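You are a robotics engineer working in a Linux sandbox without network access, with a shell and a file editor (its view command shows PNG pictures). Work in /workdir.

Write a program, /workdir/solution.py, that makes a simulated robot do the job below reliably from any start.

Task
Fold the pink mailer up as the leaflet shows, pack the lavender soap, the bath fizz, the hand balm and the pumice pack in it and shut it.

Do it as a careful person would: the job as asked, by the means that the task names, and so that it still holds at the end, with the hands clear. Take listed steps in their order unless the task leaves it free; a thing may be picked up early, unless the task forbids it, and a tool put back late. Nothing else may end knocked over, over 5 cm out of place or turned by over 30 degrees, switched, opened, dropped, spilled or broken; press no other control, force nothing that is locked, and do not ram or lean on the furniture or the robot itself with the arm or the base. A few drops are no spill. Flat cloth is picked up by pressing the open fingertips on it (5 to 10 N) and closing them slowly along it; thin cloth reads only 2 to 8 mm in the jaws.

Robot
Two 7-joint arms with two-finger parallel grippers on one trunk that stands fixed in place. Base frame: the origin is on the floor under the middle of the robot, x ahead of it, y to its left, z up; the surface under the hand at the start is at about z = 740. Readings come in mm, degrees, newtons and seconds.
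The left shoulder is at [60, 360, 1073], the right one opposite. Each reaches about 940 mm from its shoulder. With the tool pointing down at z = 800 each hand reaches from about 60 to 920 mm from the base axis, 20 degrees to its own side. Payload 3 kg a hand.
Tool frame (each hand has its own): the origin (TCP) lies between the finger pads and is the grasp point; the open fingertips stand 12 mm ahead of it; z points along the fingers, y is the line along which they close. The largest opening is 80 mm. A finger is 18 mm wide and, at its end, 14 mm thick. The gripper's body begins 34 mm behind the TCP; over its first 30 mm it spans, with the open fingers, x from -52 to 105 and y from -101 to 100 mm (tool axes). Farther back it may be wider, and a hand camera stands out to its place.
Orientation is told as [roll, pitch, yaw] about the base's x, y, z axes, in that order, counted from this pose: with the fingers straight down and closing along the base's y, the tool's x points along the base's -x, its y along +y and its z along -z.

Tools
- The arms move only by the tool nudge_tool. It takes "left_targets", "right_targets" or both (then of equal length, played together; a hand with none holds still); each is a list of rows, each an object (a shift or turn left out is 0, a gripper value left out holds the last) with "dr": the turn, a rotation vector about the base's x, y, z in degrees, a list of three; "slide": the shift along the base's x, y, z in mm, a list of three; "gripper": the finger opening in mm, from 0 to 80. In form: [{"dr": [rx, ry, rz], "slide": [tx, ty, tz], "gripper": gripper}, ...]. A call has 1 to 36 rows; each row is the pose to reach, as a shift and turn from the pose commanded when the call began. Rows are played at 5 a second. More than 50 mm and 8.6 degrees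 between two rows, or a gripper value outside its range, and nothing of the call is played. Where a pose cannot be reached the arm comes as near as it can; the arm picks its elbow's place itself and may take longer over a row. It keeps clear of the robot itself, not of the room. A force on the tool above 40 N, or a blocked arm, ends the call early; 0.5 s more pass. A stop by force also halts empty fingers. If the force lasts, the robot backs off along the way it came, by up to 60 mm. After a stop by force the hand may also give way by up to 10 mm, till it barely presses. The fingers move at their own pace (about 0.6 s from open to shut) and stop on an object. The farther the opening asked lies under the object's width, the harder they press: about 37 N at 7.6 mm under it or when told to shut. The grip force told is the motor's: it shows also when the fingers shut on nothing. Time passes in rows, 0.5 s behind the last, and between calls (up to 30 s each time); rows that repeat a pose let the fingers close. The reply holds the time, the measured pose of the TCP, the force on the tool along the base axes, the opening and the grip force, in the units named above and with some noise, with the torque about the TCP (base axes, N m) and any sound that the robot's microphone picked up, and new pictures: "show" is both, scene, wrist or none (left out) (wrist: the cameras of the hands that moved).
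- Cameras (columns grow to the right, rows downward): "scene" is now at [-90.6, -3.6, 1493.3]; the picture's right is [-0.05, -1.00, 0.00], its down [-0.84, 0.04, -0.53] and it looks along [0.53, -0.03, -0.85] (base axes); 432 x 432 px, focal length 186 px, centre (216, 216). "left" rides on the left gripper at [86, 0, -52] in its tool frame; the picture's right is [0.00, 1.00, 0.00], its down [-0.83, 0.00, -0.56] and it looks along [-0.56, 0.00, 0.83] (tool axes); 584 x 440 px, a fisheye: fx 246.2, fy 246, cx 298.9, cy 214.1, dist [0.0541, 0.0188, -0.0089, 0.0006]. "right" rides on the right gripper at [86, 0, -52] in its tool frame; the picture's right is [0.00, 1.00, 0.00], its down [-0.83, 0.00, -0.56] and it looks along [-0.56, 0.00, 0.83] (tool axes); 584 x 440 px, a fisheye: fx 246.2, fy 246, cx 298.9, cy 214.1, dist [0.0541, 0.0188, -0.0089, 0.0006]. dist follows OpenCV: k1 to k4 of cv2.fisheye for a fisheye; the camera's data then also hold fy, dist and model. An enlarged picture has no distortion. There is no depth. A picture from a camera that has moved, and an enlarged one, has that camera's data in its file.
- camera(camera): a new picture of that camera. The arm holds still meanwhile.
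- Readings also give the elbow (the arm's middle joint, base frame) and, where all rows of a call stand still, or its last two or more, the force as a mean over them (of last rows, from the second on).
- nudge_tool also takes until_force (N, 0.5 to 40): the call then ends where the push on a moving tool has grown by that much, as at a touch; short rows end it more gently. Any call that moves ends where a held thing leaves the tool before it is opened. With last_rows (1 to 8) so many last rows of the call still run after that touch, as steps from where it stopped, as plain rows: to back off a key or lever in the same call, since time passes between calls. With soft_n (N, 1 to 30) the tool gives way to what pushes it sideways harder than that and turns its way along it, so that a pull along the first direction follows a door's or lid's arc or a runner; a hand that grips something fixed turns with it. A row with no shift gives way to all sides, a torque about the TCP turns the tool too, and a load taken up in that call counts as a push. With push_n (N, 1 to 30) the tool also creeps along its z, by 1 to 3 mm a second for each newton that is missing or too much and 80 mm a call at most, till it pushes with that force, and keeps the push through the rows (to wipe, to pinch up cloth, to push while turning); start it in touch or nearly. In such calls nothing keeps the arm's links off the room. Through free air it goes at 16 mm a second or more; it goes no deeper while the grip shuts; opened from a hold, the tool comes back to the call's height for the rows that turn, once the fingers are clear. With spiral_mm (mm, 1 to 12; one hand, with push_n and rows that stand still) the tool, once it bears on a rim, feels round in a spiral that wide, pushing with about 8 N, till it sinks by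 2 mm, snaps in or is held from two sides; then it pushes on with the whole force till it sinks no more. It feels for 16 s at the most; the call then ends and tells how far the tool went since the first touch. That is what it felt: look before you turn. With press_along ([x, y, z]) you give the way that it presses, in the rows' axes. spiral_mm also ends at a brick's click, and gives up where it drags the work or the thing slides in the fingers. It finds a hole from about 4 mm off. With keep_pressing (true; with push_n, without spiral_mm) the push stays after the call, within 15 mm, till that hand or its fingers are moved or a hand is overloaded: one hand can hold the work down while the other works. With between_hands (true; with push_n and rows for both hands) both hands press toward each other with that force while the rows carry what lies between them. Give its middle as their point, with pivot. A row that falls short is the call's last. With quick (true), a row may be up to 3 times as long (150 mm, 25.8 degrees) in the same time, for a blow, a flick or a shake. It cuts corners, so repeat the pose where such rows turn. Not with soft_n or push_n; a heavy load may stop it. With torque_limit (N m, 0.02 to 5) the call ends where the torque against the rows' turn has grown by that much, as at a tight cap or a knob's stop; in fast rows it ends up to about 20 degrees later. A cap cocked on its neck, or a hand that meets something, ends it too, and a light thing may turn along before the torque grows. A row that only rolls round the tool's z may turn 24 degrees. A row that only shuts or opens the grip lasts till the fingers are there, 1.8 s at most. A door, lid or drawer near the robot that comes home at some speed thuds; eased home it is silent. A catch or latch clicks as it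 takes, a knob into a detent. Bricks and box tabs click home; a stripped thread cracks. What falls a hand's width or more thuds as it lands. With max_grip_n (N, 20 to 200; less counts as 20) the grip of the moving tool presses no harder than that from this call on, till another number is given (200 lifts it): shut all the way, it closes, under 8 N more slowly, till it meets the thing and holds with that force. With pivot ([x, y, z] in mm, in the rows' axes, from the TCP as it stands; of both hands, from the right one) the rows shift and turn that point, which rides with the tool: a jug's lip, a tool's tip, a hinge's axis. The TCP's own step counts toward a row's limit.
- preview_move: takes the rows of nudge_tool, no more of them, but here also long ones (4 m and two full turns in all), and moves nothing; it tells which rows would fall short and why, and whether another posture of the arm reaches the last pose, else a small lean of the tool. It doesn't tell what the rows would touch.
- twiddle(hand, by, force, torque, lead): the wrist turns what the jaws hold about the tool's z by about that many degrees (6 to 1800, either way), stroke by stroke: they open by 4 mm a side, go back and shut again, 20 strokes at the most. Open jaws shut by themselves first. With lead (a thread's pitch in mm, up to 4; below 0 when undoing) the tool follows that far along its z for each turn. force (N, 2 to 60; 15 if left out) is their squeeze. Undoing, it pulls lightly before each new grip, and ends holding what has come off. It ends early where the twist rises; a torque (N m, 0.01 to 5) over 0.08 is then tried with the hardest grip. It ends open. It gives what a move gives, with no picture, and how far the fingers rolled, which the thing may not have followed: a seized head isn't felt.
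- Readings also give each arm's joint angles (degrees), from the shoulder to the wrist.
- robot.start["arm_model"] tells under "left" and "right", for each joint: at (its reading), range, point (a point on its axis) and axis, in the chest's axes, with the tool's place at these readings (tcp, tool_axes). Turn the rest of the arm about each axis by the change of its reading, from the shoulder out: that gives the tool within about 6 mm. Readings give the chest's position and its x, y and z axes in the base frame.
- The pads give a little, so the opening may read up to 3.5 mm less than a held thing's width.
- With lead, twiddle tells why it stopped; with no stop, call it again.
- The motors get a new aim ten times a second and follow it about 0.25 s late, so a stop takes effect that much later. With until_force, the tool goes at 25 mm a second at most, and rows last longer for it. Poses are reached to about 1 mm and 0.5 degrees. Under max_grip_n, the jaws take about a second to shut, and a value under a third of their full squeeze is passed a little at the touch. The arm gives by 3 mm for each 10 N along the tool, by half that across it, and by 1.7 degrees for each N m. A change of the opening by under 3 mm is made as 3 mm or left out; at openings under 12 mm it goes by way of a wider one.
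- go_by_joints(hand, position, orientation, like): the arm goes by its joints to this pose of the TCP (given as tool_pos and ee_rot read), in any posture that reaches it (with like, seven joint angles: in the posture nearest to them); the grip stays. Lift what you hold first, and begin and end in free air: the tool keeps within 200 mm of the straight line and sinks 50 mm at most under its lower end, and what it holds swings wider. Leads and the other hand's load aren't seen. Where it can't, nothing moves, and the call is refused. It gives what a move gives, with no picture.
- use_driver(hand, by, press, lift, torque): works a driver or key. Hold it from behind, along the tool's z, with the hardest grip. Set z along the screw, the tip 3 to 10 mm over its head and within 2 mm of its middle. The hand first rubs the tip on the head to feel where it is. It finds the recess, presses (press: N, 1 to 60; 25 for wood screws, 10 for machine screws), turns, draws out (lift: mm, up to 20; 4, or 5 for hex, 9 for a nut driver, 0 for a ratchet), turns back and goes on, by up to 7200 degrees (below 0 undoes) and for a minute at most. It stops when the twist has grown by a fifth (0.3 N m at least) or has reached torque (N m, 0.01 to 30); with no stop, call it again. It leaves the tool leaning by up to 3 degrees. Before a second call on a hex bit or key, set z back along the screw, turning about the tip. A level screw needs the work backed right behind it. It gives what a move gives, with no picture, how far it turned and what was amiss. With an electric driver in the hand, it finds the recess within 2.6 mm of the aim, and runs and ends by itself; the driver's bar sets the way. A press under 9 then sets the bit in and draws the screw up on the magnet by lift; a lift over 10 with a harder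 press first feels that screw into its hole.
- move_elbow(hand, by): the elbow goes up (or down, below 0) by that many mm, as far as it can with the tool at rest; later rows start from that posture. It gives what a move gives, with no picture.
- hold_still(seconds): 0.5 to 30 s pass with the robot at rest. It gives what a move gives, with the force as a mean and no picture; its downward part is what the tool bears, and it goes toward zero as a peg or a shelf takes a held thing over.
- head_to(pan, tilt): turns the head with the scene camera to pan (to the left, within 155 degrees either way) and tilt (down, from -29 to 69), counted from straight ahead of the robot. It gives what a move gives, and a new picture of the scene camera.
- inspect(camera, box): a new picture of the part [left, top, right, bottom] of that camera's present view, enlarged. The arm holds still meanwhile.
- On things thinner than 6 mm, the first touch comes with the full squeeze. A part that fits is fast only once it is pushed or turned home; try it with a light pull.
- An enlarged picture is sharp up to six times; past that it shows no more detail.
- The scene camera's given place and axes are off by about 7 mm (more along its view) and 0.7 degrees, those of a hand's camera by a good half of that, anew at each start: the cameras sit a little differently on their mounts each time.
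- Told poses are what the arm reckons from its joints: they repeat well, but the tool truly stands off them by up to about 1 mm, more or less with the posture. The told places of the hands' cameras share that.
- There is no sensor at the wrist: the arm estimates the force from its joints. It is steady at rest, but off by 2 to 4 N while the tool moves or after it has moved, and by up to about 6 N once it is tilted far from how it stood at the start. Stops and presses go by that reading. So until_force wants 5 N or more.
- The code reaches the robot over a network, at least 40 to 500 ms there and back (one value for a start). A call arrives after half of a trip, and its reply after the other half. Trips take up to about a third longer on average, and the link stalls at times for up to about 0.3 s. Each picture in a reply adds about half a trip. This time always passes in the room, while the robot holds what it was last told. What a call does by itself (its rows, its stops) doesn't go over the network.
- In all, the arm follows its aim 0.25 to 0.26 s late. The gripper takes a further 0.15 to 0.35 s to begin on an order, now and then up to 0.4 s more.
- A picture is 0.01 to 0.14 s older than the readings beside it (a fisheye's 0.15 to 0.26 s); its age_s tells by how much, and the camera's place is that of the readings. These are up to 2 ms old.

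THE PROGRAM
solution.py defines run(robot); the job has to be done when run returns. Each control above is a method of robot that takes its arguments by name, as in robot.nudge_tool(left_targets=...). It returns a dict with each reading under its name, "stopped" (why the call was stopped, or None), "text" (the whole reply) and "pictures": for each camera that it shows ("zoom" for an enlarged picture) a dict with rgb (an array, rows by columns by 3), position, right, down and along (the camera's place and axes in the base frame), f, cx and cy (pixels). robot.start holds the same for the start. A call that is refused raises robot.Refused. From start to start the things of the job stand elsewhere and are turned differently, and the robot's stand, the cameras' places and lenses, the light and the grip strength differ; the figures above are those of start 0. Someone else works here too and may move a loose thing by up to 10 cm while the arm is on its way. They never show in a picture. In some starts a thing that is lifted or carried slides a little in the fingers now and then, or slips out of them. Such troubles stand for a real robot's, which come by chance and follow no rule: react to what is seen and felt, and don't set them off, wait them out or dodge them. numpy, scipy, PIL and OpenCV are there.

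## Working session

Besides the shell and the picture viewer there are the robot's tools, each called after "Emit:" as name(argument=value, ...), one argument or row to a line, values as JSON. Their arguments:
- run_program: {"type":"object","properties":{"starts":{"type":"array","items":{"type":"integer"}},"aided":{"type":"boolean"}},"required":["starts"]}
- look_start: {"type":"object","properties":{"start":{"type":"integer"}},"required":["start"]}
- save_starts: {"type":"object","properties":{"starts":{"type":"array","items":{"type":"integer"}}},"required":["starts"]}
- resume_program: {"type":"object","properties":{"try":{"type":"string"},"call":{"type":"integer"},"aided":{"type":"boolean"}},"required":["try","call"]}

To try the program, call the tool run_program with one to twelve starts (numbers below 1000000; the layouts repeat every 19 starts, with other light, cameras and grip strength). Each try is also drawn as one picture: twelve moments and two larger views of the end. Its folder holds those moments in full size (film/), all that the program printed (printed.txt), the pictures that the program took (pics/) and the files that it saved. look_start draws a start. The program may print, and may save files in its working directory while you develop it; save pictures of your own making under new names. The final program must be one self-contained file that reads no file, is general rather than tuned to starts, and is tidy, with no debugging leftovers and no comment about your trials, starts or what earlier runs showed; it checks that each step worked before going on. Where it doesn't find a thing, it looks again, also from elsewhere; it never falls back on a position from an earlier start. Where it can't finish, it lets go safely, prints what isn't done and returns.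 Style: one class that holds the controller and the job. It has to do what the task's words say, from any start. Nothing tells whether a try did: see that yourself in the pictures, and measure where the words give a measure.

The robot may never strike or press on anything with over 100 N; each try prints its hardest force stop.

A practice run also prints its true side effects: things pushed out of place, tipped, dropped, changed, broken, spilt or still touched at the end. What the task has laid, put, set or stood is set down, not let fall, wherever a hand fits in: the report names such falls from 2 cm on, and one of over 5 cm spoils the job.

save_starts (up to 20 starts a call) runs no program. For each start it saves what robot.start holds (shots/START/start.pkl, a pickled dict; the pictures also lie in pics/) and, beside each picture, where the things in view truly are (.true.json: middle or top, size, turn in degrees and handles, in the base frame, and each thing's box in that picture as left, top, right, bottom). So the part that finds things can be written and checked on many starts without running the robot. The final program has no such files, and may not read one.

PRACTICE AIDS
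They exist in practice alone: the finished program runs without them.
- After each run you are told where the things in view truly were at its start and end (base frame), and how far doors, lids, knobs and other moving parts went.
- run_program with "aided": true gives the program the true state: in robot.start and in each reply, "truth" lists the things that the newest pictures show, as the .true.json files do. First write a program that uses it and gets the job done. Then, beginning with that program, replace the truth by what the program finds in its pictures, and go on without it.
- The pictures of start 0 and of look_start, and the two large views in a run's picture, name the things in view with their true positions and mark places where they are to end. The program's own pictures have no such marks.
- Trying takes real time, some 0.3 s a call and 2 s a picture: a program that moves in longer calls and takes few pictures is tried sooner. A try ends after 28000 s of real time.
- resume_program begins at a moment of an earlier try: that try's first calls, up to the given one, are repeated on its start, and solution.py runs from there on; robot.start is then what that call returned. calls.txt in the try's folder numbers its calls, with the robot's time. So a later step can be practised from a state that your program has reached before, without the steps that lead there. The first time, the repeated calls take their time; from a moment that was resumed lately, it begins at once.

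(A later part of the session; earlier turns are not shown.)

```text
truly, at the start (base frame, mm): pink mailer middle [458.0, -13.0, 741.0], turned -99.0 degrees; lavender soap middle [377.0, 383.0, 749.0], turned 70.0 degrees; pink mailer inside top [462.0, -14.0, 743.0], turned -99.0 degrees; bath fizz middle [613.0, 409.0, 749.0], turned -116.0 degrees; hand balm middle [554.0, -239.0, 749.0], turned 6.0 degrees; pumice pack middle [454.0, -289.0, 749.0], turned 140.0 degrees; pink mailer right back ear middle [518.0, -142.0, 741.0], turned to 0.0 degrees (shut 90.0, open 0.0); pink mailer right inner wall middle [428.0, -202.0, 741.0], turned to -0.0 degrees (shut 90.0, open 0.0); pink mailer right wall top middle [433.0, -171.0, 741.0], turned to -0.0 degrees (shut 90.0, open 0.0); pink mailer right lid wing middle [599.0, -145.0, 741.0], turned to 0.0 degrees (shut 90.0, open 0.0); pink mailer right outer wall middle [438.0, -139.0, 741.0], turned to -0.0 degrees (shut 90.0, open 0.0); pink mailer left inner wall middle [488.0, 176.0, 741.0], turned to -0.0 degrees (shut 90.0, open 0.0); pink mailer left wall top middle [483.0, 145.0, 741.0], turned to -0.0 degrees (shut 90.0, open 0.0); pink mailer right front ear middle [362.0, -117.0, 741.0], turned to -0.0 degrees (shut 90.0, open 0.0); pink mailer back wall middle [538.0, -26.0, 741.0], turned to -0.0 degrees (shut 90.0, open 0.0); pink mailer lid middle [616.0, -38.0, 741.0], turned to -0.0 degrees (shut 90.0, open 0.0)
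truly, at the end (base frame, mm): pink mailer middle [479.0, 4.0, 741.0], turned -91.0 degrees; pink mailer left wall top middle [481.0, 99.0, 800.0], turned to 90.3 degrees (shut 90.0, open 0.0); pink mailer right wall top middle [477.0, -91.0, 800.0], turned to 90.4 degrees (shut 90.0, open 0.0); pink mailer left outer wall middle [481.0, 102.0, 771.0], turned to 89.5 degrees (shut 90.0, open 0.0); pink mailer left inner wall middle [481.0, 95.0, 771.0], turned to 89.0 degrees (shut 90.0, open 0.0); pink mailer right outer wall middle [477.0, -95.0, 771.0], turned to 89.5 degrees (shut 90.0, open 0.0); pink mailer left lid wing middle [482.0, 88.0, 776.0], turned to 98.1 degrees (shut 90.0, open 0.0); pink mailer right inner wall middle [477.0, -88.0, 771.0], turned to 88.9 degrees (shut 90.0, open 0.0); pink mailer right lid wing middle [478.0, -78.0, 777.0], turned to 103.3 degrees (shut 90.0, open 0.0); pink mailer lid middle [479.0, 4.0, 797.0], turned to 91.5 degrees (shut 90.0, open 0.0); pink mailer front wall middle [427.0, 5.0, 770.0], turned to 89.2 degrees (shut 90.0, open 0.0); pink mailer tuck flap middle [430.0, 5.0, 769.0], turned to 88.0 degrees (shut 90.0, open 0.0); pink mailer back wall middle [530.0, 3.0, 771.0], turned to 91.2 degrees (shut 90.0, open 0.0)
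truly, parts that move: pink mailer right back ear turns from 90 (shut) to 0 (open) degrees: 0 at the start, -0.8 to 147.3 on the way, 89.4 at the end; pink mailer right inner wall turns from 90 (shut) to 0 (open) degrees: -0 at the start, -0 to 109.3 on the way, 88.9 at the end; pink mailer right wall top turns from 90 (shut) to 0 (open) degrees: -0 at the start, -0 to 99.2 on the way, 90.4 at the end; pink mailer right lid wing turns from 90 (shut) to 0 (open) degrees: 0 at the start, -0.5 to 172 on the way, 103.3 at the end; pink mailer right outer wall turns from 90 (shut) to 0 (open) degrees: -0 at the start, -0 to 90.4 on the way, 89.5 at the end; pink mailer left inner wall turns from 90 (shut) to 0 (open) degrees: -0 at the start, -0 to 108.3 on the way, 89 at the end; pink mailer left wall top turns from 90 (shut) to 0 (open) degrees: -0 at the start, -0 to 99.1 on the way, 90.3 at the end; pink mailer right front ear turns from 90 (shut) to 0 (open) degrees: -0 at the start, -27.8 to 162.5 on the way, 89.4 at the end
The mailer is folded, packed and shut.

start 97: the program ran to its end; ended at 530 s after 315 calls; force stops 0; side effects: none; picture: runs/084_start97/film.png
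truly, at the start (base frame, mm): pink mailer middle [485.0, 48.0, 741.0], turned 122.0 degrees; lavender soap middle [521.0, 231.0, 749.0], turned 129.0 degrees; pink mailer inside top [482.0, 46.0, 743.0], turned 122.0 degrees; bath fizz middle [457.0, 378.0, 749.0], turned 69.0 degrees; hand balm middle [441.0, -362.0, 749.0], turned -98.0 degrees; pumice pack middle [623.0, -234.0, 749.0], turned -143.0 degrees; pink mailer right front ear middle [490.0, 189.0, 741.0], turned to -0.0 degrees (shut 90.0, open 0.0); pink mailer front wall middle [553.0, 91.0, 741.0], turned to 0.0 degrees (shut 90.0, open 0.0); pink mailer left inner wall middle [587.0, -114.0, 741.0], turned to -0.0 degrees (shut 90.0, open 0.0); pink mailer right outer wall middle [418.0, 156.0, 741.0], turned to -0.0 degrees (shut 90.0, open 0.0); pink mailer right wall top middle [400.0, 183.0, 741.0], turned to -0.0 degrees (shut 90.0, open 0.0); pink mailer right inner wall middle [384.0, 210.0, 741.0], turned to 0.0 degrees (shut 90.0, open 0.0); pink mailer left wall top middle [570.0, -87.0, 741.0], turned to -0.0 degrees (shut 90.0, open 0.0); pink mailer left back ear middle [481.0, -93.0, 741.0], turned to 0.0 degrees (shut 90.0, open 0.0); pink mailer left outer wall middle [553.0, -60.0, 741.0], turned to -0.0 degrees (shut 90.0, open 0.0); pink mailer left lid wing middle [408.0, -128.0, 741.0], turned to 0.0 degrees (shut 90.0, open 0.0)
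truly, at the end (base frame, mm): pink mailer middle [485.0, 0.0, 741.0], turned -91.0 degrees; pink mailer right wall top middle [484.0, -95.0, 800.0], turned to 90.1 degrees (shut 90.0, open 0.0); pink mailer left wall top middle [486.0, 95.0, 800.0], turned to 90.2 degrees (shut 90.0, open 0.0); pink mailer right outer wall middle [483.0, -98.0, 771.0], turned to 89.5 degrees (shut 90.0, open 0.0); pink mailer left outer wall middle [486.0, 99.0, 771.0], turned to 89.5 degrees (shut 90.0, open 0.0); pink mailer right front ear middle [454.0, -95.0, 769.0], turned to 89.4 degrees (shut 90.0, open 0.0); pink mailer left inner wall middle [486.0, 91.0, 771.0], turned to 89.1 degrees (shut 90.0, open 0.0); pink mailer right inner wall middle [484.0, -91.0, 771.0], turned to 89.2 degrees (shut 90.0, open 0.0); pink mailer left lid wing middle [487.0, 84.0, 776.0], turned to 97.9 degrees (shut 90.0, open 0.0); pink mailer right lid wing middle [485.0, -82.0, 777.0], turned to 103.2 degrees (shut 90.0, open 0.0); pink mailer lid middle [485.0, 0.0, 797.0], turned to 91.5 degrees (shut 90.0, open 0.0); pink mailer front wall middle [433.0, 1.0, 770.0], turned to 89.2 degrees (shut 90.0, open 0.0); pink mailer tuck flap middle [436.0, 1.0, 769.0], turned to 88.1 degrees (shut 90.0, open 0.0); pink mailer back wall middle [536.0, -1.0, 771.0], turned to 91.2 degrees (shut 90.0, open 0.0)
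truly, parts that move: pink mailer right front ear turns from 90 (shut) to 0 (open) degrees: -0 at the start, -27.8 to 161 on the way, 89.4 at the end; pink mailer front wall turns from 90 (shut) to 0 (open) degrees: 0 at the start, 0 to 148.4 on the way, 89.2 at the end; pink mailer left inner wall turns from 90 (shut) to 0 (open) degrees: -0 at the start, -0 to 108.8 on the way, 89.1 at the end; pink mailer right outer wall turns from 90 (shut) to 0 (open) degrees: -0 at the start, -0 to 90.4 on the way, 89.5 at the end; pink mailer right wall top turns from 90 (shut) to 0 (open) degrees: -0 at the start, -0 to 99 on the way, 90.1 at the end; pink mailer right inner wall turns from 90 (shut) to 0 (open) degrees: 0 at the start, 0 to 110 on the way, 89.2 at the end; pink mailer left wall top turns from 90 (shut) to 0 (open) degrees: -0 at the start, -0 to 98.8 on the way, 90.2 at the end; pink mailer left back ear turns from 90 (shut) to 0 (open) degrees: 0 at the start, -6.7 to 152.8 on the way, 89.5 at the end
The mailer is folded, packed and shut.

start 98: the program ran to its end; ended at 563 s after 328 calls; force stops 0; side effects: none; picture: runs/084_start98/film.png
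truly, at the start (base frame, mm): pink mailer middle [475.0, -19.0, 741.0], turned -60.0 degrees; lavender soap middle [646.0, 329.0, 749.0], turned 72.0 degrees; pink mailer inside top [479.0, -17.0, 743.0], turned -60.0 degrees; bath fizz middle [508.0, 276.0, 749.0], turned 3.0 degrees; hand balm middle [452.0, -504.0, 749.0], turned 120.0 degrees; pumice pack middle [798.0, -175.0, 749.0], turned -60.0 degrees; pink mailer left lid wing middle [561.0, 154.0, 741.0], turned to 0.0 degrees (shut 90.0, open 0.0); pink mailer left back ear middle [486.0, 123.0, 741.0], turned to 0.0 degrees (shut 90.0, open 0.0); pink mailer right front ear middle [465.0, -160.0, 741.0], turned to -0.0 degrees (shut 90.0, open 0.0); pink mailer lid middle [614.0, 60.0, 741.0], turned to -0.0 degrees (shut 90.0, open 0.0); pink mailer right inner wall middle [570.0, -185.0, 741.0], turned to -0.0 degrees (shut 90.0, open 0.0); pink mailer right wall top middle [555.0, -157.0, 741.0], turned to -0.0 degrees (shut 90.0, open 0.0); pink mailer tuck flap middle [679.0, 98.0, 741.0], turned to -0.0 degrees (shut 90.0, open 0.0); pink mailer right outer wall middle [539.0, -129.0, 741.0], turned to -0.0 degrees (shut 90.0, open 0.0); pink mailer back wall middle [546.0, 21.0, 741.0], turned to -0.0 degrees (shut 90.0, open 0.0); pink mailer left outer wall middle [412.0, 92.0, 741.0], turned to -0.0 degrees (shut 90.0, open 0.0)
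truly, at the end (base frame, mm): pink mailer middle [485.0, 8.0, 741.0], turned -92.0 degrees; pink mailer left wall top middle [489.0, 103.0, 799.0], turned to 90.6 degrees (shut 90.0, open 0.0); pink mailer right wall top middle [482.0, -88.0, 800.0], turned to 90.4 degrees (shut 90.0, open 0.0); pink mailer left outer wall middle [489.0, 106.0, 771.0], turned to 89.5 degrees (shut 90.0, open 0.0); pink mailer left inner wall middle [489.0, 99.0, 771.0], turned to 88.7 degrees (shut 90.0, open 0.0); pink mailer left lid wing middle [490.0, 91.0, 776.0], turned to 98.1 degrees (shut 90.0, open 0.0); pink mailer right outer wall middle [482.0, -91.0, 771.0], turned to 89.5 degrees (shut 90.0, open 0.0); pink mailer right front ear middle [453.0, -86.0, 769.0], turned to 89.4 degrees (shut 90.0, open 0.0); pink mailer right inner wall middle [482.0, -84.0, 771.0], turned to 88.9 degrees (shut 90.0, open 0.0); pink mailer right lid wing middle [483.0, -75.0, 777.0], turned to 103.3 degrees (shut 90.0, open 0.0); pink mailer lid middle [486.0, 8.0, 797.0], turned to 91.5 degrees (shut 90.0, open 0.0); pink mailer front wall middle [434.0, 10.0, 770.0], turned to 89.3 degrees (shut 90.0, open 0.0); pink mailer tuck flap middle [437.0, 9.0, 769.0], turned to 88.1 degrees (shut 90.0, open 0.0); pink mailer back wall middle [536.0, 6.0, 771.0], turned to 91.2 degrees (shut 90.0, open 0.0)
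truly, parts that move: pink mailer left lid wing turns from 90 (shut) to 0 (open) degrees: 0 at the start, -1.4 to 171.5 on the way, 98.1 at the end; pink mailer left back ear turns from 90 (shut) to 0 (open) degrees: 0 at the start, -0.8 to 145.8 on the way, 89.5 at the end; pink mailer right front ear turns from 90 (shut) to 0 (open) degrees: -0 at the start, -27.2 to 164.5 on the way, 89.4 at the end; pink mailer lid turns from 90 (shut) to 0 (open) degrees: -0 at the start, -23.2 to 91.5 on the way, 91.5 at the end; pink mailer right inner wall turns from 90 (shut) to 0 (open) degrees: -0 at the start, -0 to 106.5 on the way, 88.9 at the end; pink mailer right wall top turns from 90 (shut) to 0 (open) degrees: -0 at the start, -0 to 99.1 on the way, 90.4 at the end; pink mailer tuck flap turns from 90 (shut) to 0 (open) degrees: -0 at the start, -0 to 115.3 on the way, 88.1 at the end; pink mailer right outer wall turns from 90 (shut) to 0 (open) degrees: -0 at the start, -0 to 90.5 on the way, 89.5 at the end
Could not pack the bath fizz: the fingers met something
The mailer is folded, packed and shut.

start 99: the program ran to its end; ended at 531 s after 335 calls; force stops 0; side effects: none; picture: runs/084_start99/film.png
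truly, at the start (base frame, mm): pink mailer middle [485.0, 14.0, 741.0], turned -156.0 degrees; lavender soap middle [299.0, 138.0, 749.0], turned -132.0 degrees; pink mailer inside top [487.0, 11.0, 743.0], turned -156.0 degrees; bath fizz middle [472.0, 236.0, 749.0], turned 18.0 degrees; hand balm middle [330.0, -294.0, 749.0], turned 99.0 degrees; pumice pack middle [457.0, -311.0, 749.0], turned -98.0 degrees; pink mailer left front ear middle [561.0, 134.0, 741.0], turned to -0.0 degrees (shut 90.0, open 0.0); pink mailer left inner wall middle [660.0, 91.0, 741.0], turned to -0.0 degrees (shut 90.0, open 0.0); pink mailer left wall top middle [631.0, 78.0, 741.0], turned to -0.0 degrees (shut 90.0, open 0.0); pink mailer left outer wall middle [602.0, 65.0, 741.0], turned to -0.0 degrees (shut 90.0, open 0.0); pink mailer tuck flap middle [579.0, -201.0, 741.0], turned to -0.0 degrees (shut 90.0, open 0.0); pink mailer left back ear middle [624.0, -11.0, 741.0], turned to 0.0 degrees (shut 90.0, open 0.0); pink mailer front wall middle [453.0, 88.0, 741.0], turned to 0.0 degrees (shut 90.0, open 0.0); pink mailer lid middle [549.0, -132.0, 741.0], turned to -0.0 degrees (shut 90.0, open 0.0); mailer leaflet middle [829.0, -100.0, 873.0], turned -90.0 degrees; pink mailer left lid wing middle [648.0, -89.0, 741.0], turned to 0.0 degrees (shut 90.0, open 0.0)
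truly, at the end (base frame, mm): pink mailer middle [466.0, 3.0, 741.0], turned -88.0 degrees; pink mailer left wall top middle [462.0, 98.0, 800.0], turned to 89.8 degrees (shut 90.0, open 0.0); pink mailer right wall top middle [470.0, -92.0, 800.0], turned to 90.3 degrees (shut 90.0, open 0.0); pink mailer left outer wall middle [462.0, 101.0, 771.0], turned to 89.5 degrees (shut 90.0, open 0.0); pink mailer left inner wall middle [463.0, 94.0, 771.0], turned to 89.5 degrees (shut 90.0, open 0.0); pink mailer right outer wall middle [470.0, -96.0, 771.0], turned to 89.5 degrees (shut 90.0, open 0.0); pink mailer left lid wing middle [464.0, 87.0, 776.0], turned to 97.1 degrees (shut 90.0, open 0.0); pink mailer right inner wall middle [470.0, -88.0, 771.0], turned to 89.0 degrees (shut 90.0, open 0.0); pink mailer right lid wing middle [471.0, -79.0, 777.0], turned to 103.3 degrees (shut 90.0, open 0.0); pink mailer lid middle [467.0, 3.0, 797.0], turned to 91.5 degrees (shut 90.0, open 0.0); pink mailer front wall middle [414.0, 1.0, 770.0], turned to 89.3 degrees (shut 90.0, open 0.0); pink mailer tuck flap middle [417.0, 1.0, 769.0], turned to 88.0 degrees (shut 90.0, open 0.0); pink mailer back wall middle [517.0, 5.0, 771.0], turned to 91.2 degrees (shut 90.0, open 0.0)
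truly, parts that move: pink mailer left front ear turns from 90 (shut) to 0 (open) degrees: -0 at the start, -34.2 to 165.8 on the way, 89.4 at the end; pink mailer left inner wall turns from 90 (shut) to 0 (open) degrees: -0 at the start, -0 to 109.6 on the way, 89.5 at the end; pink mailer left wall top turns from 90 (shut) to 0 (open) degrees: -0 at the start, -0 to 99 on the way, 89.8 at the end; pink mailer left outer wall turns from 90 (shut) to 0 (open) degrees: -0 at the start, -0 to 90.5 on the way, 89.5 at the end; pink mailer tuck flap turns from 90 (shut) to 0 (open) degrees: -0 at the start, -0.2 to 115.8 on the way, 88 at the end; pink mailer left back ear turns from 90 (shut) to 0 (open) degrees: 0 at the start, -11.9 to 151 on the way, 89.4 at the end; pink mailer front wall turns from 90 (shut) to 0 (open) degrees: 0 at the start, 0 to 149.9 on the way, 89.3 at the end; pink mailer lid turns from 90 (shut) to 0 (open) degrees: -0 at the start, -29 to 91.5 on the way, 91.5 at the end
Could not put the gifts aside: the bath fizz is not between the fingers
The mailer is folded, packed and shut.
```

```bash
cd /workdir; ls; wc -l src/*.py solution.py; ls runs/084_start90; cat runs/084_start90/printed.txt
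```

```text
__pycache__
dev
exp.sh
mk.sh
pics
runs
shots
solution.py
src
start0
survey.py
   288 src/a_head.py
   179 src/b_move.py
   285 src/c_see.py
   614 src/d_job.py
    95 src/z_dev.py
  1366 solution.py
  2827 total
calls.txt
film
film.png
pics
printed.txt
solution.py
Could not put the gifts aside: stopped in row 3 (right hand): the held thing left the tool; the commanded pose is now the measured one
Could not fold up the first side: the side is not between the fingers
The mailer is folded, packed and shut.
```

```bash
cd /workdir; cat src/a_head.py src/b_move.py
```

```text
"""Folds the pink mailer, packs the four gifts into it and shuts it.

Lengths are in mm, angles in degrees. The mailer's frame has its origin on the table under the
middle of the base, X along the front wall and Y toward the lid. Most steps are written for one
side and mirrored in X for the other.
"""
import itertools
import re
from functools import partial

import cv2
import numpy as np
from scipy.ndimage import maximum_filter1d
from scipy.spatial.transform import Rotation

TABLE = 740.0
HALF = 1.4  # half the card's thickness
SIDE = {'left': 1, 'right': -1}
SHOULDER = np.array([60, 360])
X_AXIS, Y_AXIS, UP = np.eye(3)
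DOWN = np.diag([-1.0, 1.0, -1.0])
MIRROR_X, MIRROR_Y = np.diag([-1.0, 1, 1, 1]), np.diag([1.0, -1, 1, 1])

# name: length, width, hue and least strength of its colour against the table's
GIFTS = {'lavender soap': (70, 44, 76, .36), 'bath fizz': (62, 40, 168, .3),
         'hand balm': (72, 30, -87, .28), 'pumice pack': (60, 36, -155, .2)}
GIFT_HEIGHT = 18
# name: X of its place in the box, and its layer; the short gifts lie on top, well clear of the tuck
SLOTS = {'lavender soap': (-34, 0), 'bath fizz': (-34, 1), 'hand balm': (34, 0), 'pumice pack': (34, 1)}

# x, y (to the hand's own side), height and inward turn of the places to look from; the first is home.
LOOKOUTS = [(430, 330, 280, 0), (430, 330, 260, 90), (500, 470, 260, 0), (400, 200, 300, 0)]
HOME_POSTURE = [5, -25, 0, 148, 0, 57, 5]
ELBOW_OUT = [0, 20, 40, 138, 45, 18, -95]  # keeps the holding wrist clear of the working one

# A camera's error: shift (mm) and turn (mrad) in its own axes, and how far pink bleeds over an edge (px).
MOUNT_DOUBT = {'scene': (6, 6, 11, 10, 10, 10, .5), 'left': (4, 4, 6, 6, 6, 6, .5), 'right': (4, 4, 6, 6, 6, 6, .5)}
WOBBLE = {'scene': (0, 0, 0, .1, .1, 0, .1), 'left': (.4, .4, .4, 2, 2, 2, .15), 'right': (.4, .4, .4, 2, 2, 2, .15)}


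def sin(a):
    return np.sin(np.radians(a))


def cos(a):
    return np.cos(np.radians(a))


def wrap(a):
    return (a + 180) % 360 - 180


def unit(v):
    v = np.asarray(v, float)
    return v / (np.linalg.norm(v, axis=-1, keepdims=True) + 1e-12)


def turn(axis, angle):
    return Rotation.from_rotvec(unit(axis) * angle, degrees=True).as_matrix()


def frame(position=(0, 0, 0), axes=np.eye(3)):
    M = np.eye(4)
    M[:3, 3], M[:3, :3] = position, axes
    return M


def about(point, axis, angle):
    R = turn(axis, angle)
    return frame(point - R @ np.asarray(point, float), R)


def on_table(x, y, yaw):
    return frame((x, y, TABLE), turn(UP, yaw))


def moved(M, points):
    return np.asarray(points, float) @ M[:3, :3].T + M[:3, 3]


def upright(x, y, height, yaw=0, lean=0):
    """The tool pointing down, its fingertips this high over the table; it may lean away from its camera."""
    return frame((x, y, TABLE + height), turn(UP, yaw) @ turn(Y_AXIS, lean) @ DOWN) @ frame((0, 0, -12))


def elbow_room(x, y, yaw):
    """The lean that spares the arm folding up too tightly here, and the wrist's distance from the shoulder with it."""
    out, way = np.array([x, y]) - SHOULDER * (1, np.sign(y)), np.array([cos(yaw), sin(yaw)])
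    lean = np.copysign(np.clip((350 - np.linalg.norm(out)) / 3, 0, 25), out @ way)
    return lean, np.linalg.norm(out + 219 * sin(lean) * way)


def pointing(target, way=-UP, camera=-Y_AXIS, spot=(0, 0, 12)):
    """The tool with a spot of its own at the target, its fingers along the way, its camera to that side."""
    z = unit(way)
    x = unit(camera - z * (z @ camera))
    axes = np.c_[x, np.cross(z, x), z]
    return frame(target - axes @ spot, axes)


def leaning(x, y, z, tilt, facing=1, spot=(-7.5, 0, 11.5)):
    """The fingers' edge at a point, set to push along Y (or against it), the hand leaning back from it."""
    return pointing((x, y, z), (0, facing * sin(tilt), -cos(tilt)), -facing * Y_AXIS, spot)


def on_front(height, angle=90, x=-70):
    """The fingers astride the front wall, which stands at this angle."""
    return about((0, -51.6, HALF), X_AXIS, 90 - angle) @ pointing((x, -51.6, height), camera=-X_AXIS)


def on_lid(back, lid, out=0, down=0):
    """The fingers astride the lid's corner between tuck and wing, or this far out from it."""
    way = np.array([cos(37), -sin(37), 0])
    return (frame(-down * UP) @ about((0, 51.6, HALF), X_AXIS, back) @ about((0, 109.4, HALF), X_AXIS, lid)
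            @ pointing((-72, 195, HALF) - out * way, way, np.cross(way, UP)))


def on_wing(x, y, z=124):
    """The fingers reaching in from the mailer's end, to either side of the upright lid."""
    return pointing((x, y, z), (-cos(20), 0, -sin(20)), -UP)


def one_finger(x, y, z, tilt=0):
    """The inner finger of the wide open hand at a point."""
    return pointing((x, y, z), (0, sin(tilt), -cos(tilt)), spot=(0, 47, 12))


def ear_sweep(wall, height, tilt, stations):
    """One finger pushing the ear of the front (-1) or back (1) wall through these angles, at these radii."""
    poses = []
    for angle, radius in stations:
        normal = np.array([-sin(angle), cos(angle)])
        x, y = radius * np.array([cos(angle), sin(angle)]) - HALF * normal - np.clip(4 * normal, -1, 1) * (7, 9)
        poses.append(one_finger(94.9 + x, wall * (51.6 - y), height, tilt))
    return poses


def at_side(x, z, tilt=0, gap=0, thick=14):
    """The inner finger's tip, or its outer face, at a point of the side flap, and the opening to go with it."""
    return pointing((x, -10, z), (-sin(tilt), 0, -cos(tilt)), spot=(0, gap / 2 + thick, 12)), gap


def blend(start, end, hand, count):
    """Poses from start to end, with the wrist turning the way that keeps it within its range."""
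    ends, middle = [], -85 * SIDE[hand]
    for M in (start, end):
        axis = np.cross(-UP, M[:3, 2])
        lean = unit(axis) * np.arctan2(np.linalg.norm(axis), -M[2, 2])
        level = Rotation.from_rotvec(-lean).as_matrix() @ M[:3, :3] @ DOWN
        ends.append([*M[:3, 3], *lean, middle + wrap(np.degrees(np.arctan2(level[1, 0], level[0, 0])) - middle)])
    return [frame(v[:3], Rotation.from_rotvec(v[3:6]).as_matrix() @ turn(UP, v[6]) @ DOWN)
            for v in np.linspace(*ends, count + 1)[1:]]


def difference(start, end):
    """The shift and the turn (a rotation vector) from one pose to another."""
    return end[:3, 3] - start[:3, 3], Rotation.from_matrix(end[:3, :3] @ start[:3, :3].T).as_rotvec(degrees=True)


def rows_needed(start, end, hand, step):
    poses = [start] + blend(start, end, hand, 8)
    shift, angle = np.max([np.linalg.norm(difference(a, b), axis=1) for a, b in zip(poses, poses[1:])], 0)
    return int(np.ceil(max(8 * shift / step, angle, 1) - 1e-6))


def need(condition, trouble):
    if not condition:
        raise RuntimeError(trouble)


def blank():
    """The flat card. name: (parent, outline, kinds of its edges); the first edge is the panel's hinge.

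    An edge is a fold (f), a cut (c), a cut with a notch or tab in its middle (n), or never seen (-).
    """
    half = {
        'outer': ('base', [(98.3, 53.7), (98.3, -53.7), (156.3, -53.7), (156.3, 53.7)], 'fcfc'),
        'top': ('outer*', [(156.3, 51), (156.3, -51), (163, -51), (163, 51)], 'f-f-'),
        'inner': ('top*', [(163, 49.3), (163, -49.3), (220.7, -46.7), (220.7, 46.7)], 'fcnc'),
        'front ear': ('front', [(94.9, -55.5), (94.9, -108.4), (118.5, -106.1), (143.5, -91.8), (143.5, -55.5)],
                      'fcccc'),
        'back ear': ('back', [(94.9, 108.9), (94.9, 55.5), (143.5, 55.5), (143.5, 91.8), (118.5, 106.5)], 'fcccc'),
        'wing': ('lid', [(86.9, 204.3), (86.9, 113), (104, 117), (112, 123), (125, 137), (137, 155.5), (137, 186.9)],
                 'fcccccc')}
    panels = {
        'base': (None, [(98.3, 51.6), (-98.3, 51.6), (-98.3, -51.6), (98.3, -51.6)], '----'),
        'front': ('base', [(95.5, -51.6), (-95.5, -51.6), (-95.5, -109.9), (95.5, -109.9)], 'ffnf'),
        'back': ('base', [(-95.5, 51.6), (95.5, 51.6), (95.5, 109.4), (-95.5, 109.4)], 'ff-f'),
        'lid': ('back', [(-88, 109.4), (88, 109.4), (88, 209.1), (-88, 209.1)], 'ffff'),
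        'tuck': ('lid', [(-83.7, 209.1), (83.7, 209.1), (83.7, 241), (80.7, 251.6), (72.7, 259.6), (62, 262.6),
                         (-62, 262.6), (-72.7, 259.6), (-80.7, 251.6), (-83.7, 241)], 'fccccccccc')}
    for name, (parent, outline, kinds) in half.items():
        panels[name + '+'] = parent.replace('*', '+'), outline, kinds
        outline = [(-x, y) for x, y in outline[1::-1] + outline[:1:-1]]
        panels[name + '-'] = parent.replace('*', '-'), outline, kinds[0] + kinds[:0:-1]
    return {name: (parent, np.c_[outline, np.full(len(outline), HALF)], kinds)
            for name, (parent, outline, kinds) in panels.items()}


PANELS = blank()
NAMES = list(PANELS)


def edge_samples(step=7):
    """Points along the card's edges: panel number, place, direction of the edge, whether it is cut."""
    rows = []
    for k, (_, outline, kinds) in enumerate(PANELS.values()):
        for a, b, kind in zip(outline, np.roll(outline, -1, 0), kinds):
            length = np.linalg.norm(b - a)
            count = max(int(length / step), 1)
            rows += [(k, a + (b - a) * t, unit(b - a), kind != 'f') for t in (np.arange(count) + .5) / count
                     if kind != '-' and not (kind == 'n' and abs(t - .5) * length < 15)]
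    return [np.array(column) for column in zip(*rows)]


EDGE_PANEL, EDGE_POINT, EDGE_WAY, EDGE_CUT = edge_samples()


def carried_by(name):
    """Numbers of the panels that turn with this panel's hinge."""
    return [NAMES.index(name)] + [k for child in NAMES if PANELS[child][0] == name for k in carried_by(child)]


def unfold(place, folds):
    """Each panel's move from the flat card to the base frame."""
    frames = {}
    for name, (parent, outline, _) in PANELS.items():
        frames[name] = frames[parent] if parent else on_table(*place)
        if folds[name]:
            frames[name] = frames[name] @ about(outline[0], outline[1] - outline[0], folds[name])
    return np.array(list(frames.values()))


def first_hit(frames, eye, points):
    """How far beyond each point the ray from the eye first meets the card."""
    nearest = np.full(len(points), np.inf)
    for M, (_, outline, _) in zip(frames, PANELS.values()):
        start, ray = (eye - M[:3, 3]) @ M[:3, :3], unit(points - eye) @ M[:3, :3]
        reach = (HALF - start[2]) / (ray[:, 2] + 1e-9)
        spot = start[:2] + reach[:, None] * ray[:, :2]
        normals = (np.roll(outline, -1, 0) - outline)[:, 1::-1] * [1, -1]
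        inside = (spot @ normals.T <= (normals * outline[:, :2]).sum(1)).all(1) & (reach > 0)
        nearest = np.where(inside, np.minimum(nearest, reach), nearest)
    return nearest - np.linalg.norm(points - eye, axis=1)


def project(view, points):
    """Pixels of base-frame points; view['error'] is the camera's shift (mm) and turn (mrad) on its mount."""
    p = (points - view['position']) @ view['axes'].T - view['error'][:3]
    x, y, z = np.moveaxis(p + np.cross(view['error'][3:6] / 1000, p), -1, 0)
    if view.get('model') == 'fisheye':
        radius = np.hypot(x, y) + 1e-9
        angle = np.minimum(np.arctan2(radius, z), 1.6)
        scale = angle * np.polyval([*view['dist'][::-1], 1], angle ** 2) / radius
    else:
        scale = 1 / np.maximum(z, 1)
    return np.stack([view['cx'] + view['f'] * x * scale, view['cy'] + view.get('fy', view['f']) * y * scale], -1) - .5


def eye_of(view):
    return view['position'] + view['error'][:3] @ view['axes']


def sample(image, pixels, outside=0):
    shape, pixels = pixels.shape[:-1], pixels.astype(np.float32).reshape(len(pixels), -1, 2)
    values = cv2.remap(image, pixels, None, cv2.INTER_LINEAR, borderValue=(outside,) * 4)
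    return values.reshape(shape + image.shape[2:])


def plane(xs, ys, z=TABLE):
    return np.stack([*np.meshgrid(xs, ys, indexing='ij'), np.full((len(xs), len(ys)), z)], -1)


def chroma(rgb):
    logs = np.log(rgb.astype(np.float32) + 6)
    return np.stack([logs[..., 0] - logs[..., 1], logs[..., 2] - logs[..., 1], logs[..., 1]], -1)


def rays_of(view, pixels):
    """The inverse of project: the direction that each pixel looks in."""
    xy = (pixels + .5 - (view['cx'], view['cy'])) / (view['f'], view.get('fy', view['f']))
    radius = np.linalg.norm(xy, axis=1, keepdims=True)
    angle = np.arctan(radius)
    if view.get('model') == 'fisheye':
        angles = np.linspace(0, 1.6, 161)
        angle = np.interp(radius, angles * np.polyval([*view['dist'][::-1], 1], angles ** 2), angles)
    rays = np.c_[unit(xy) * np.sin(angle), np.cos(angle)]
    return (rays - np.cross(view['error'][3:6] / 1000, rays)) @ view['axes']


class MailerPacker:
    def __init__(self, robot):
        self.robot, self.reply, self.clicks, self.held = robot, robot.start, 0, None
        self.aim = {hand: self.pose(hand) for hand in SIDE}
        self.mounts = {camera: np.zeros(7) for camera in MOUNT_DOUBT}
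        self.trust = np.diag(1 / np.ravel(list(MOUNT_DOUBT.values())) ** 2)
        self.beige, self.gifts, self.picked_at = {}, {}, {}
        self.place, self.folds, self.doubt, self.other_shapes = np.zeros(3), dict.fromkeys(NAMES, 0), {}, []
        self.mirror(1)

    # Moving

    def pose(self, hand):
        rotation = Rotation.from_euler('xyz', self.reply[hand + '_ee_rot'], degrees=True)
        return frame(self.reply[hand + '_tool_pos'], rotation.as_matrix() @ DOWN)

    def play(self, paths, step=45, retries=2, **options):
        """Moves hands through their poses together; a pose may be paired with a finger opening.

        Returns whether a touch that was asked for ended the move. The move goes on, slowly, after a passing
        jolt, and after a fold has given way between fingers that carry nothing. Any other stop is an error.
        """
        rows = {hand: [(self.aim[hand], None)] for hand in paths}
        for stations in zip(*paths.values()):
            goals = {hand: goal if isinstance(goal, tuple) else (goal, rows[hand][-1][1])
                     for hand, goal in zip(paths, stations)}
            count = max(rows_needed(rows[hand][-1][0], goal, hand, step) for hand, (goal, _) in goals.items())
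            for hand, (goal, opening) in goals.items():
                rows[hand] += [(pose, opening) for pose in blend(rows[hand][-1][0], goal, hand, count)]
        idle = {hand: [aim] for hand, aim in self.aim.items() if hand not in paths}
        for first in range(1, max(map(len, rows.values())), 36):
            stop = self.send({hand: rows[hand][first:first + 36] for hand in rows}, options)
            if stop:
                jolt = 'passed its limit' in stop and 'other arm' not in stop
                if 'as was asked' in stop or jolt and 'until_force' in options:
                    return True
                where = re.search(r'row (\d+) \((\w+) hand', stop)
                need(where and retries, stop)
                laden = where[2] in self.picked_at or self.held and where[2] == self.holder
                need(jolt or 'left the tool' in stop and not laden, stop)
                rest = {hand: rows[hand][min(first + int(where[1]), len(rows[hand])) - 1:] for hand in rows}
                if idle:
                    self.play(idle, step=2, retries=0)
                return self.play(rest, min(step, 12), retries - 1, **options)
        return False

    def send(self, rows, options):
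        """Plays one call's rows, and returns why it was stopped, if it was."""
        targets = {hand + '_targets': [] for hand in rows}
        for hand in rows:
            for pose, opening in rows[hand]:
                slide, dr = np.round(difference(self.aim[hand], pose), 3).tolist()
                targets[hand + '_targets'].append(
                    dict(slide=slide, dr=dr, **({} if opening is None else {'gripper': float(opening)})))
        self.reply = self.robot.nudge_tool(**targets, **options)
        text = self.reply['text']
        self.clicks += text.count('click')
        stops = [line for line in text.splitlines() if 'commanded pose' in line]
        if stops or self.reply['stopped']:
            self.aim = {hand: self.pose(hand) for hand in SIDE}
            return ' '.join(stops) or self.reply['stopped']
        short = [hand for hand in rows if hand + ' hand out of reach' in text]
        self.aim.update({hand: self.pose(hand) if hand in short else rows[hand][-1][0] for hand in rows})
        for hand in short:
            miss = np.linalg.norm(difference(self.aim[hand], rows[hand][-1][0]), axis=1)
            need(miss.max() < 8, f'the {hand} hand could not reach its pose')
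        return None

    def mirror(self, sign):
        """Sets which hand holds the mailer from its -X end, and which one works on its +X end."""
        self.sign, self.end = sign, '+' if sign > 0 else '-'
        self.holder, self.worker = list(SIDE)[::sign]

    def mirrored(self, pose):
        return pose if self.sign > 0 else MIRROR_X @ pose @ MIRROR_Y

    def local(self, pose):
        return self.mirrored(np.linalg.inv(on_table(*self.place)) @ pose)

    def placed(self, pose):
        if isinstance(pose, tuple):
            return self.placed(pose[0]), pose[1]
        return on_table(*self.place) @ self.mirrored(pose)

    def together(self, paths, **options):
        """As play, for poses in the mailer's frame."""
        return self.play({hand: [self.placed(pose) for pose in path] for hand, path in paths.items()}, **options)

    def slip(self, by):
        """Notes that the mailer has been pushed this far toward its lid."""
        self.place = self.place + by * np.array([-sin(self.place[2]), cos(self.place[2]), 0])

    def move(self, hand, *poses, **options):
        return self.together({hand: poses}, **options)

    def rise(self, hand, by, **options):
        return self.play({hand: [frame(by * UP) @ self.aim[hand]]}, **options)

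    def grip(self, hand, opening, force=200):
        self.play({hand: [(self.aim[hand], opening)]}, max_grip_n=force)
        return self.reply[hand + '_width']

    def pinch(self, hand, what):
        need(1 < self.grip(hand, 0) < 7, f'the {what} is not between the fingers')
        self.held = what

    def tip_height(self, hand):
        return moved(self.pose(hand), (0, 0, 12))[2] - TABLE

    def touch(self, hand):
        """Lowers the hand till it touches something near the table, and returns whether it did."""
        for _ in range(3):
            touched = self.rise(hand, -6 - self.tip_height(hand), step=1.5, until_force=6)
            if self.tip_height(hand) < 9:
                break
        return touched

    def feel_table(self, hand):
        """Returns the height at which the fingertips meet the table, and leaves them just over it."""
        floor = min(self.tip_height(hand), 1.8) if self.touch(hand) else .8
        self.rise(hand, floor + 1.5 - self.tip_height(hand))
        return floor

    def wait(self, seconds):
        self.reply = self.robot.hold_still(seconds=seconds)

    def swivel(self, hand):
        return abs(self.reply[hand + '_joint angles'][2])

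    def elbow_up(self, hand):
        """Brings a swung-out elbow back on top, so that it doesn't flip backward when the arm draws in."""
        if self.swivel(hand) > 20:
            self.reply = self.robot.move_elbow(hand=hand, by=200)

    def stand(self, lookout, hands=SIDE):
        x, y, height, inward = lookout
        self.play({hand: [upright(x, y * SIDE[hand], height, -inward * SIDE[hand])] for hand in hands})

    def by_joints(self, hand, pose, posture):
        """Goes to a pose in a chosen posture, which rows alone would leave to chance."""
        angles = Rotation.from_matrix(pose[:3, :3] @ DOWN).as_euler('xyz', degrees=True)
        self.reply = self.robot.go_by_joints(hand=hand, position=pose[:3, 3].tolist(), orientation=angles.tolist(),
                                             like=posture)
        self.aim[hand] = self.pose(hand) if self.reply['stopped'] else pose
        need(not self.reply['stopped'], self.reply['stopped'])

    def home(self, *hands):
        """Brings the hands home. An arm whose elbow has swung out goes by its joints, once it is clear."""
        x, y, height, _ = LOOKOUTS[0]
        goals = {hand: upright(x, y * SIDE[hand], height) for hand in hands or SIDE}
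        try:
            self.play({hand: [blend(self.aim[hand], goal, hand, 3)[0] if self.swivel(hand) > 45 else goal]
                       for hand, goal in goals.items()})
        except RuntimeError as trouble:
            need('could not reach' in str(trouble), trouble)
        for hand, goal in goals.items():
            if self.swivel(hand) > 30 or not np.allclose(self.aim[hand], goal):
                self.by_joints(hand, goal, HOME_POSTURE)

    def let_go(self):
        """Puts back a gift that is still held, draws the opened hands back, and takes them up and home."""
        self.held = None
        for hand in (self.worker, self.holder):
            for _ in range(2):
                try:
                    place = self.picked_at.pop(hand, None)
                    if place is not None and self.reply[hand + '_width'] > 20:
                        self.rise(hand, 80 - self.tip_height(hand))
                        self.play({hand: [frame(lift * UP) @ place for lift in (73, 13, 0)]})
                    if self.tip_height(hand) < 230:
                        self.grip(hand, min(self.reply[hand + '_width'] + 16, 80))
                        self.play({hand: [self.aim[hand] @ frame((0, 0, -55))]}, step=15)
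                        self.play({hand: [frame((0, 25 * SIDE[hand], 240 - self.tip_height(hand))) @ self.aim[hand]]})
                    self.home(hand)
                    break
                except (RuntimeError, self.robot.Refused):
                    continue
```

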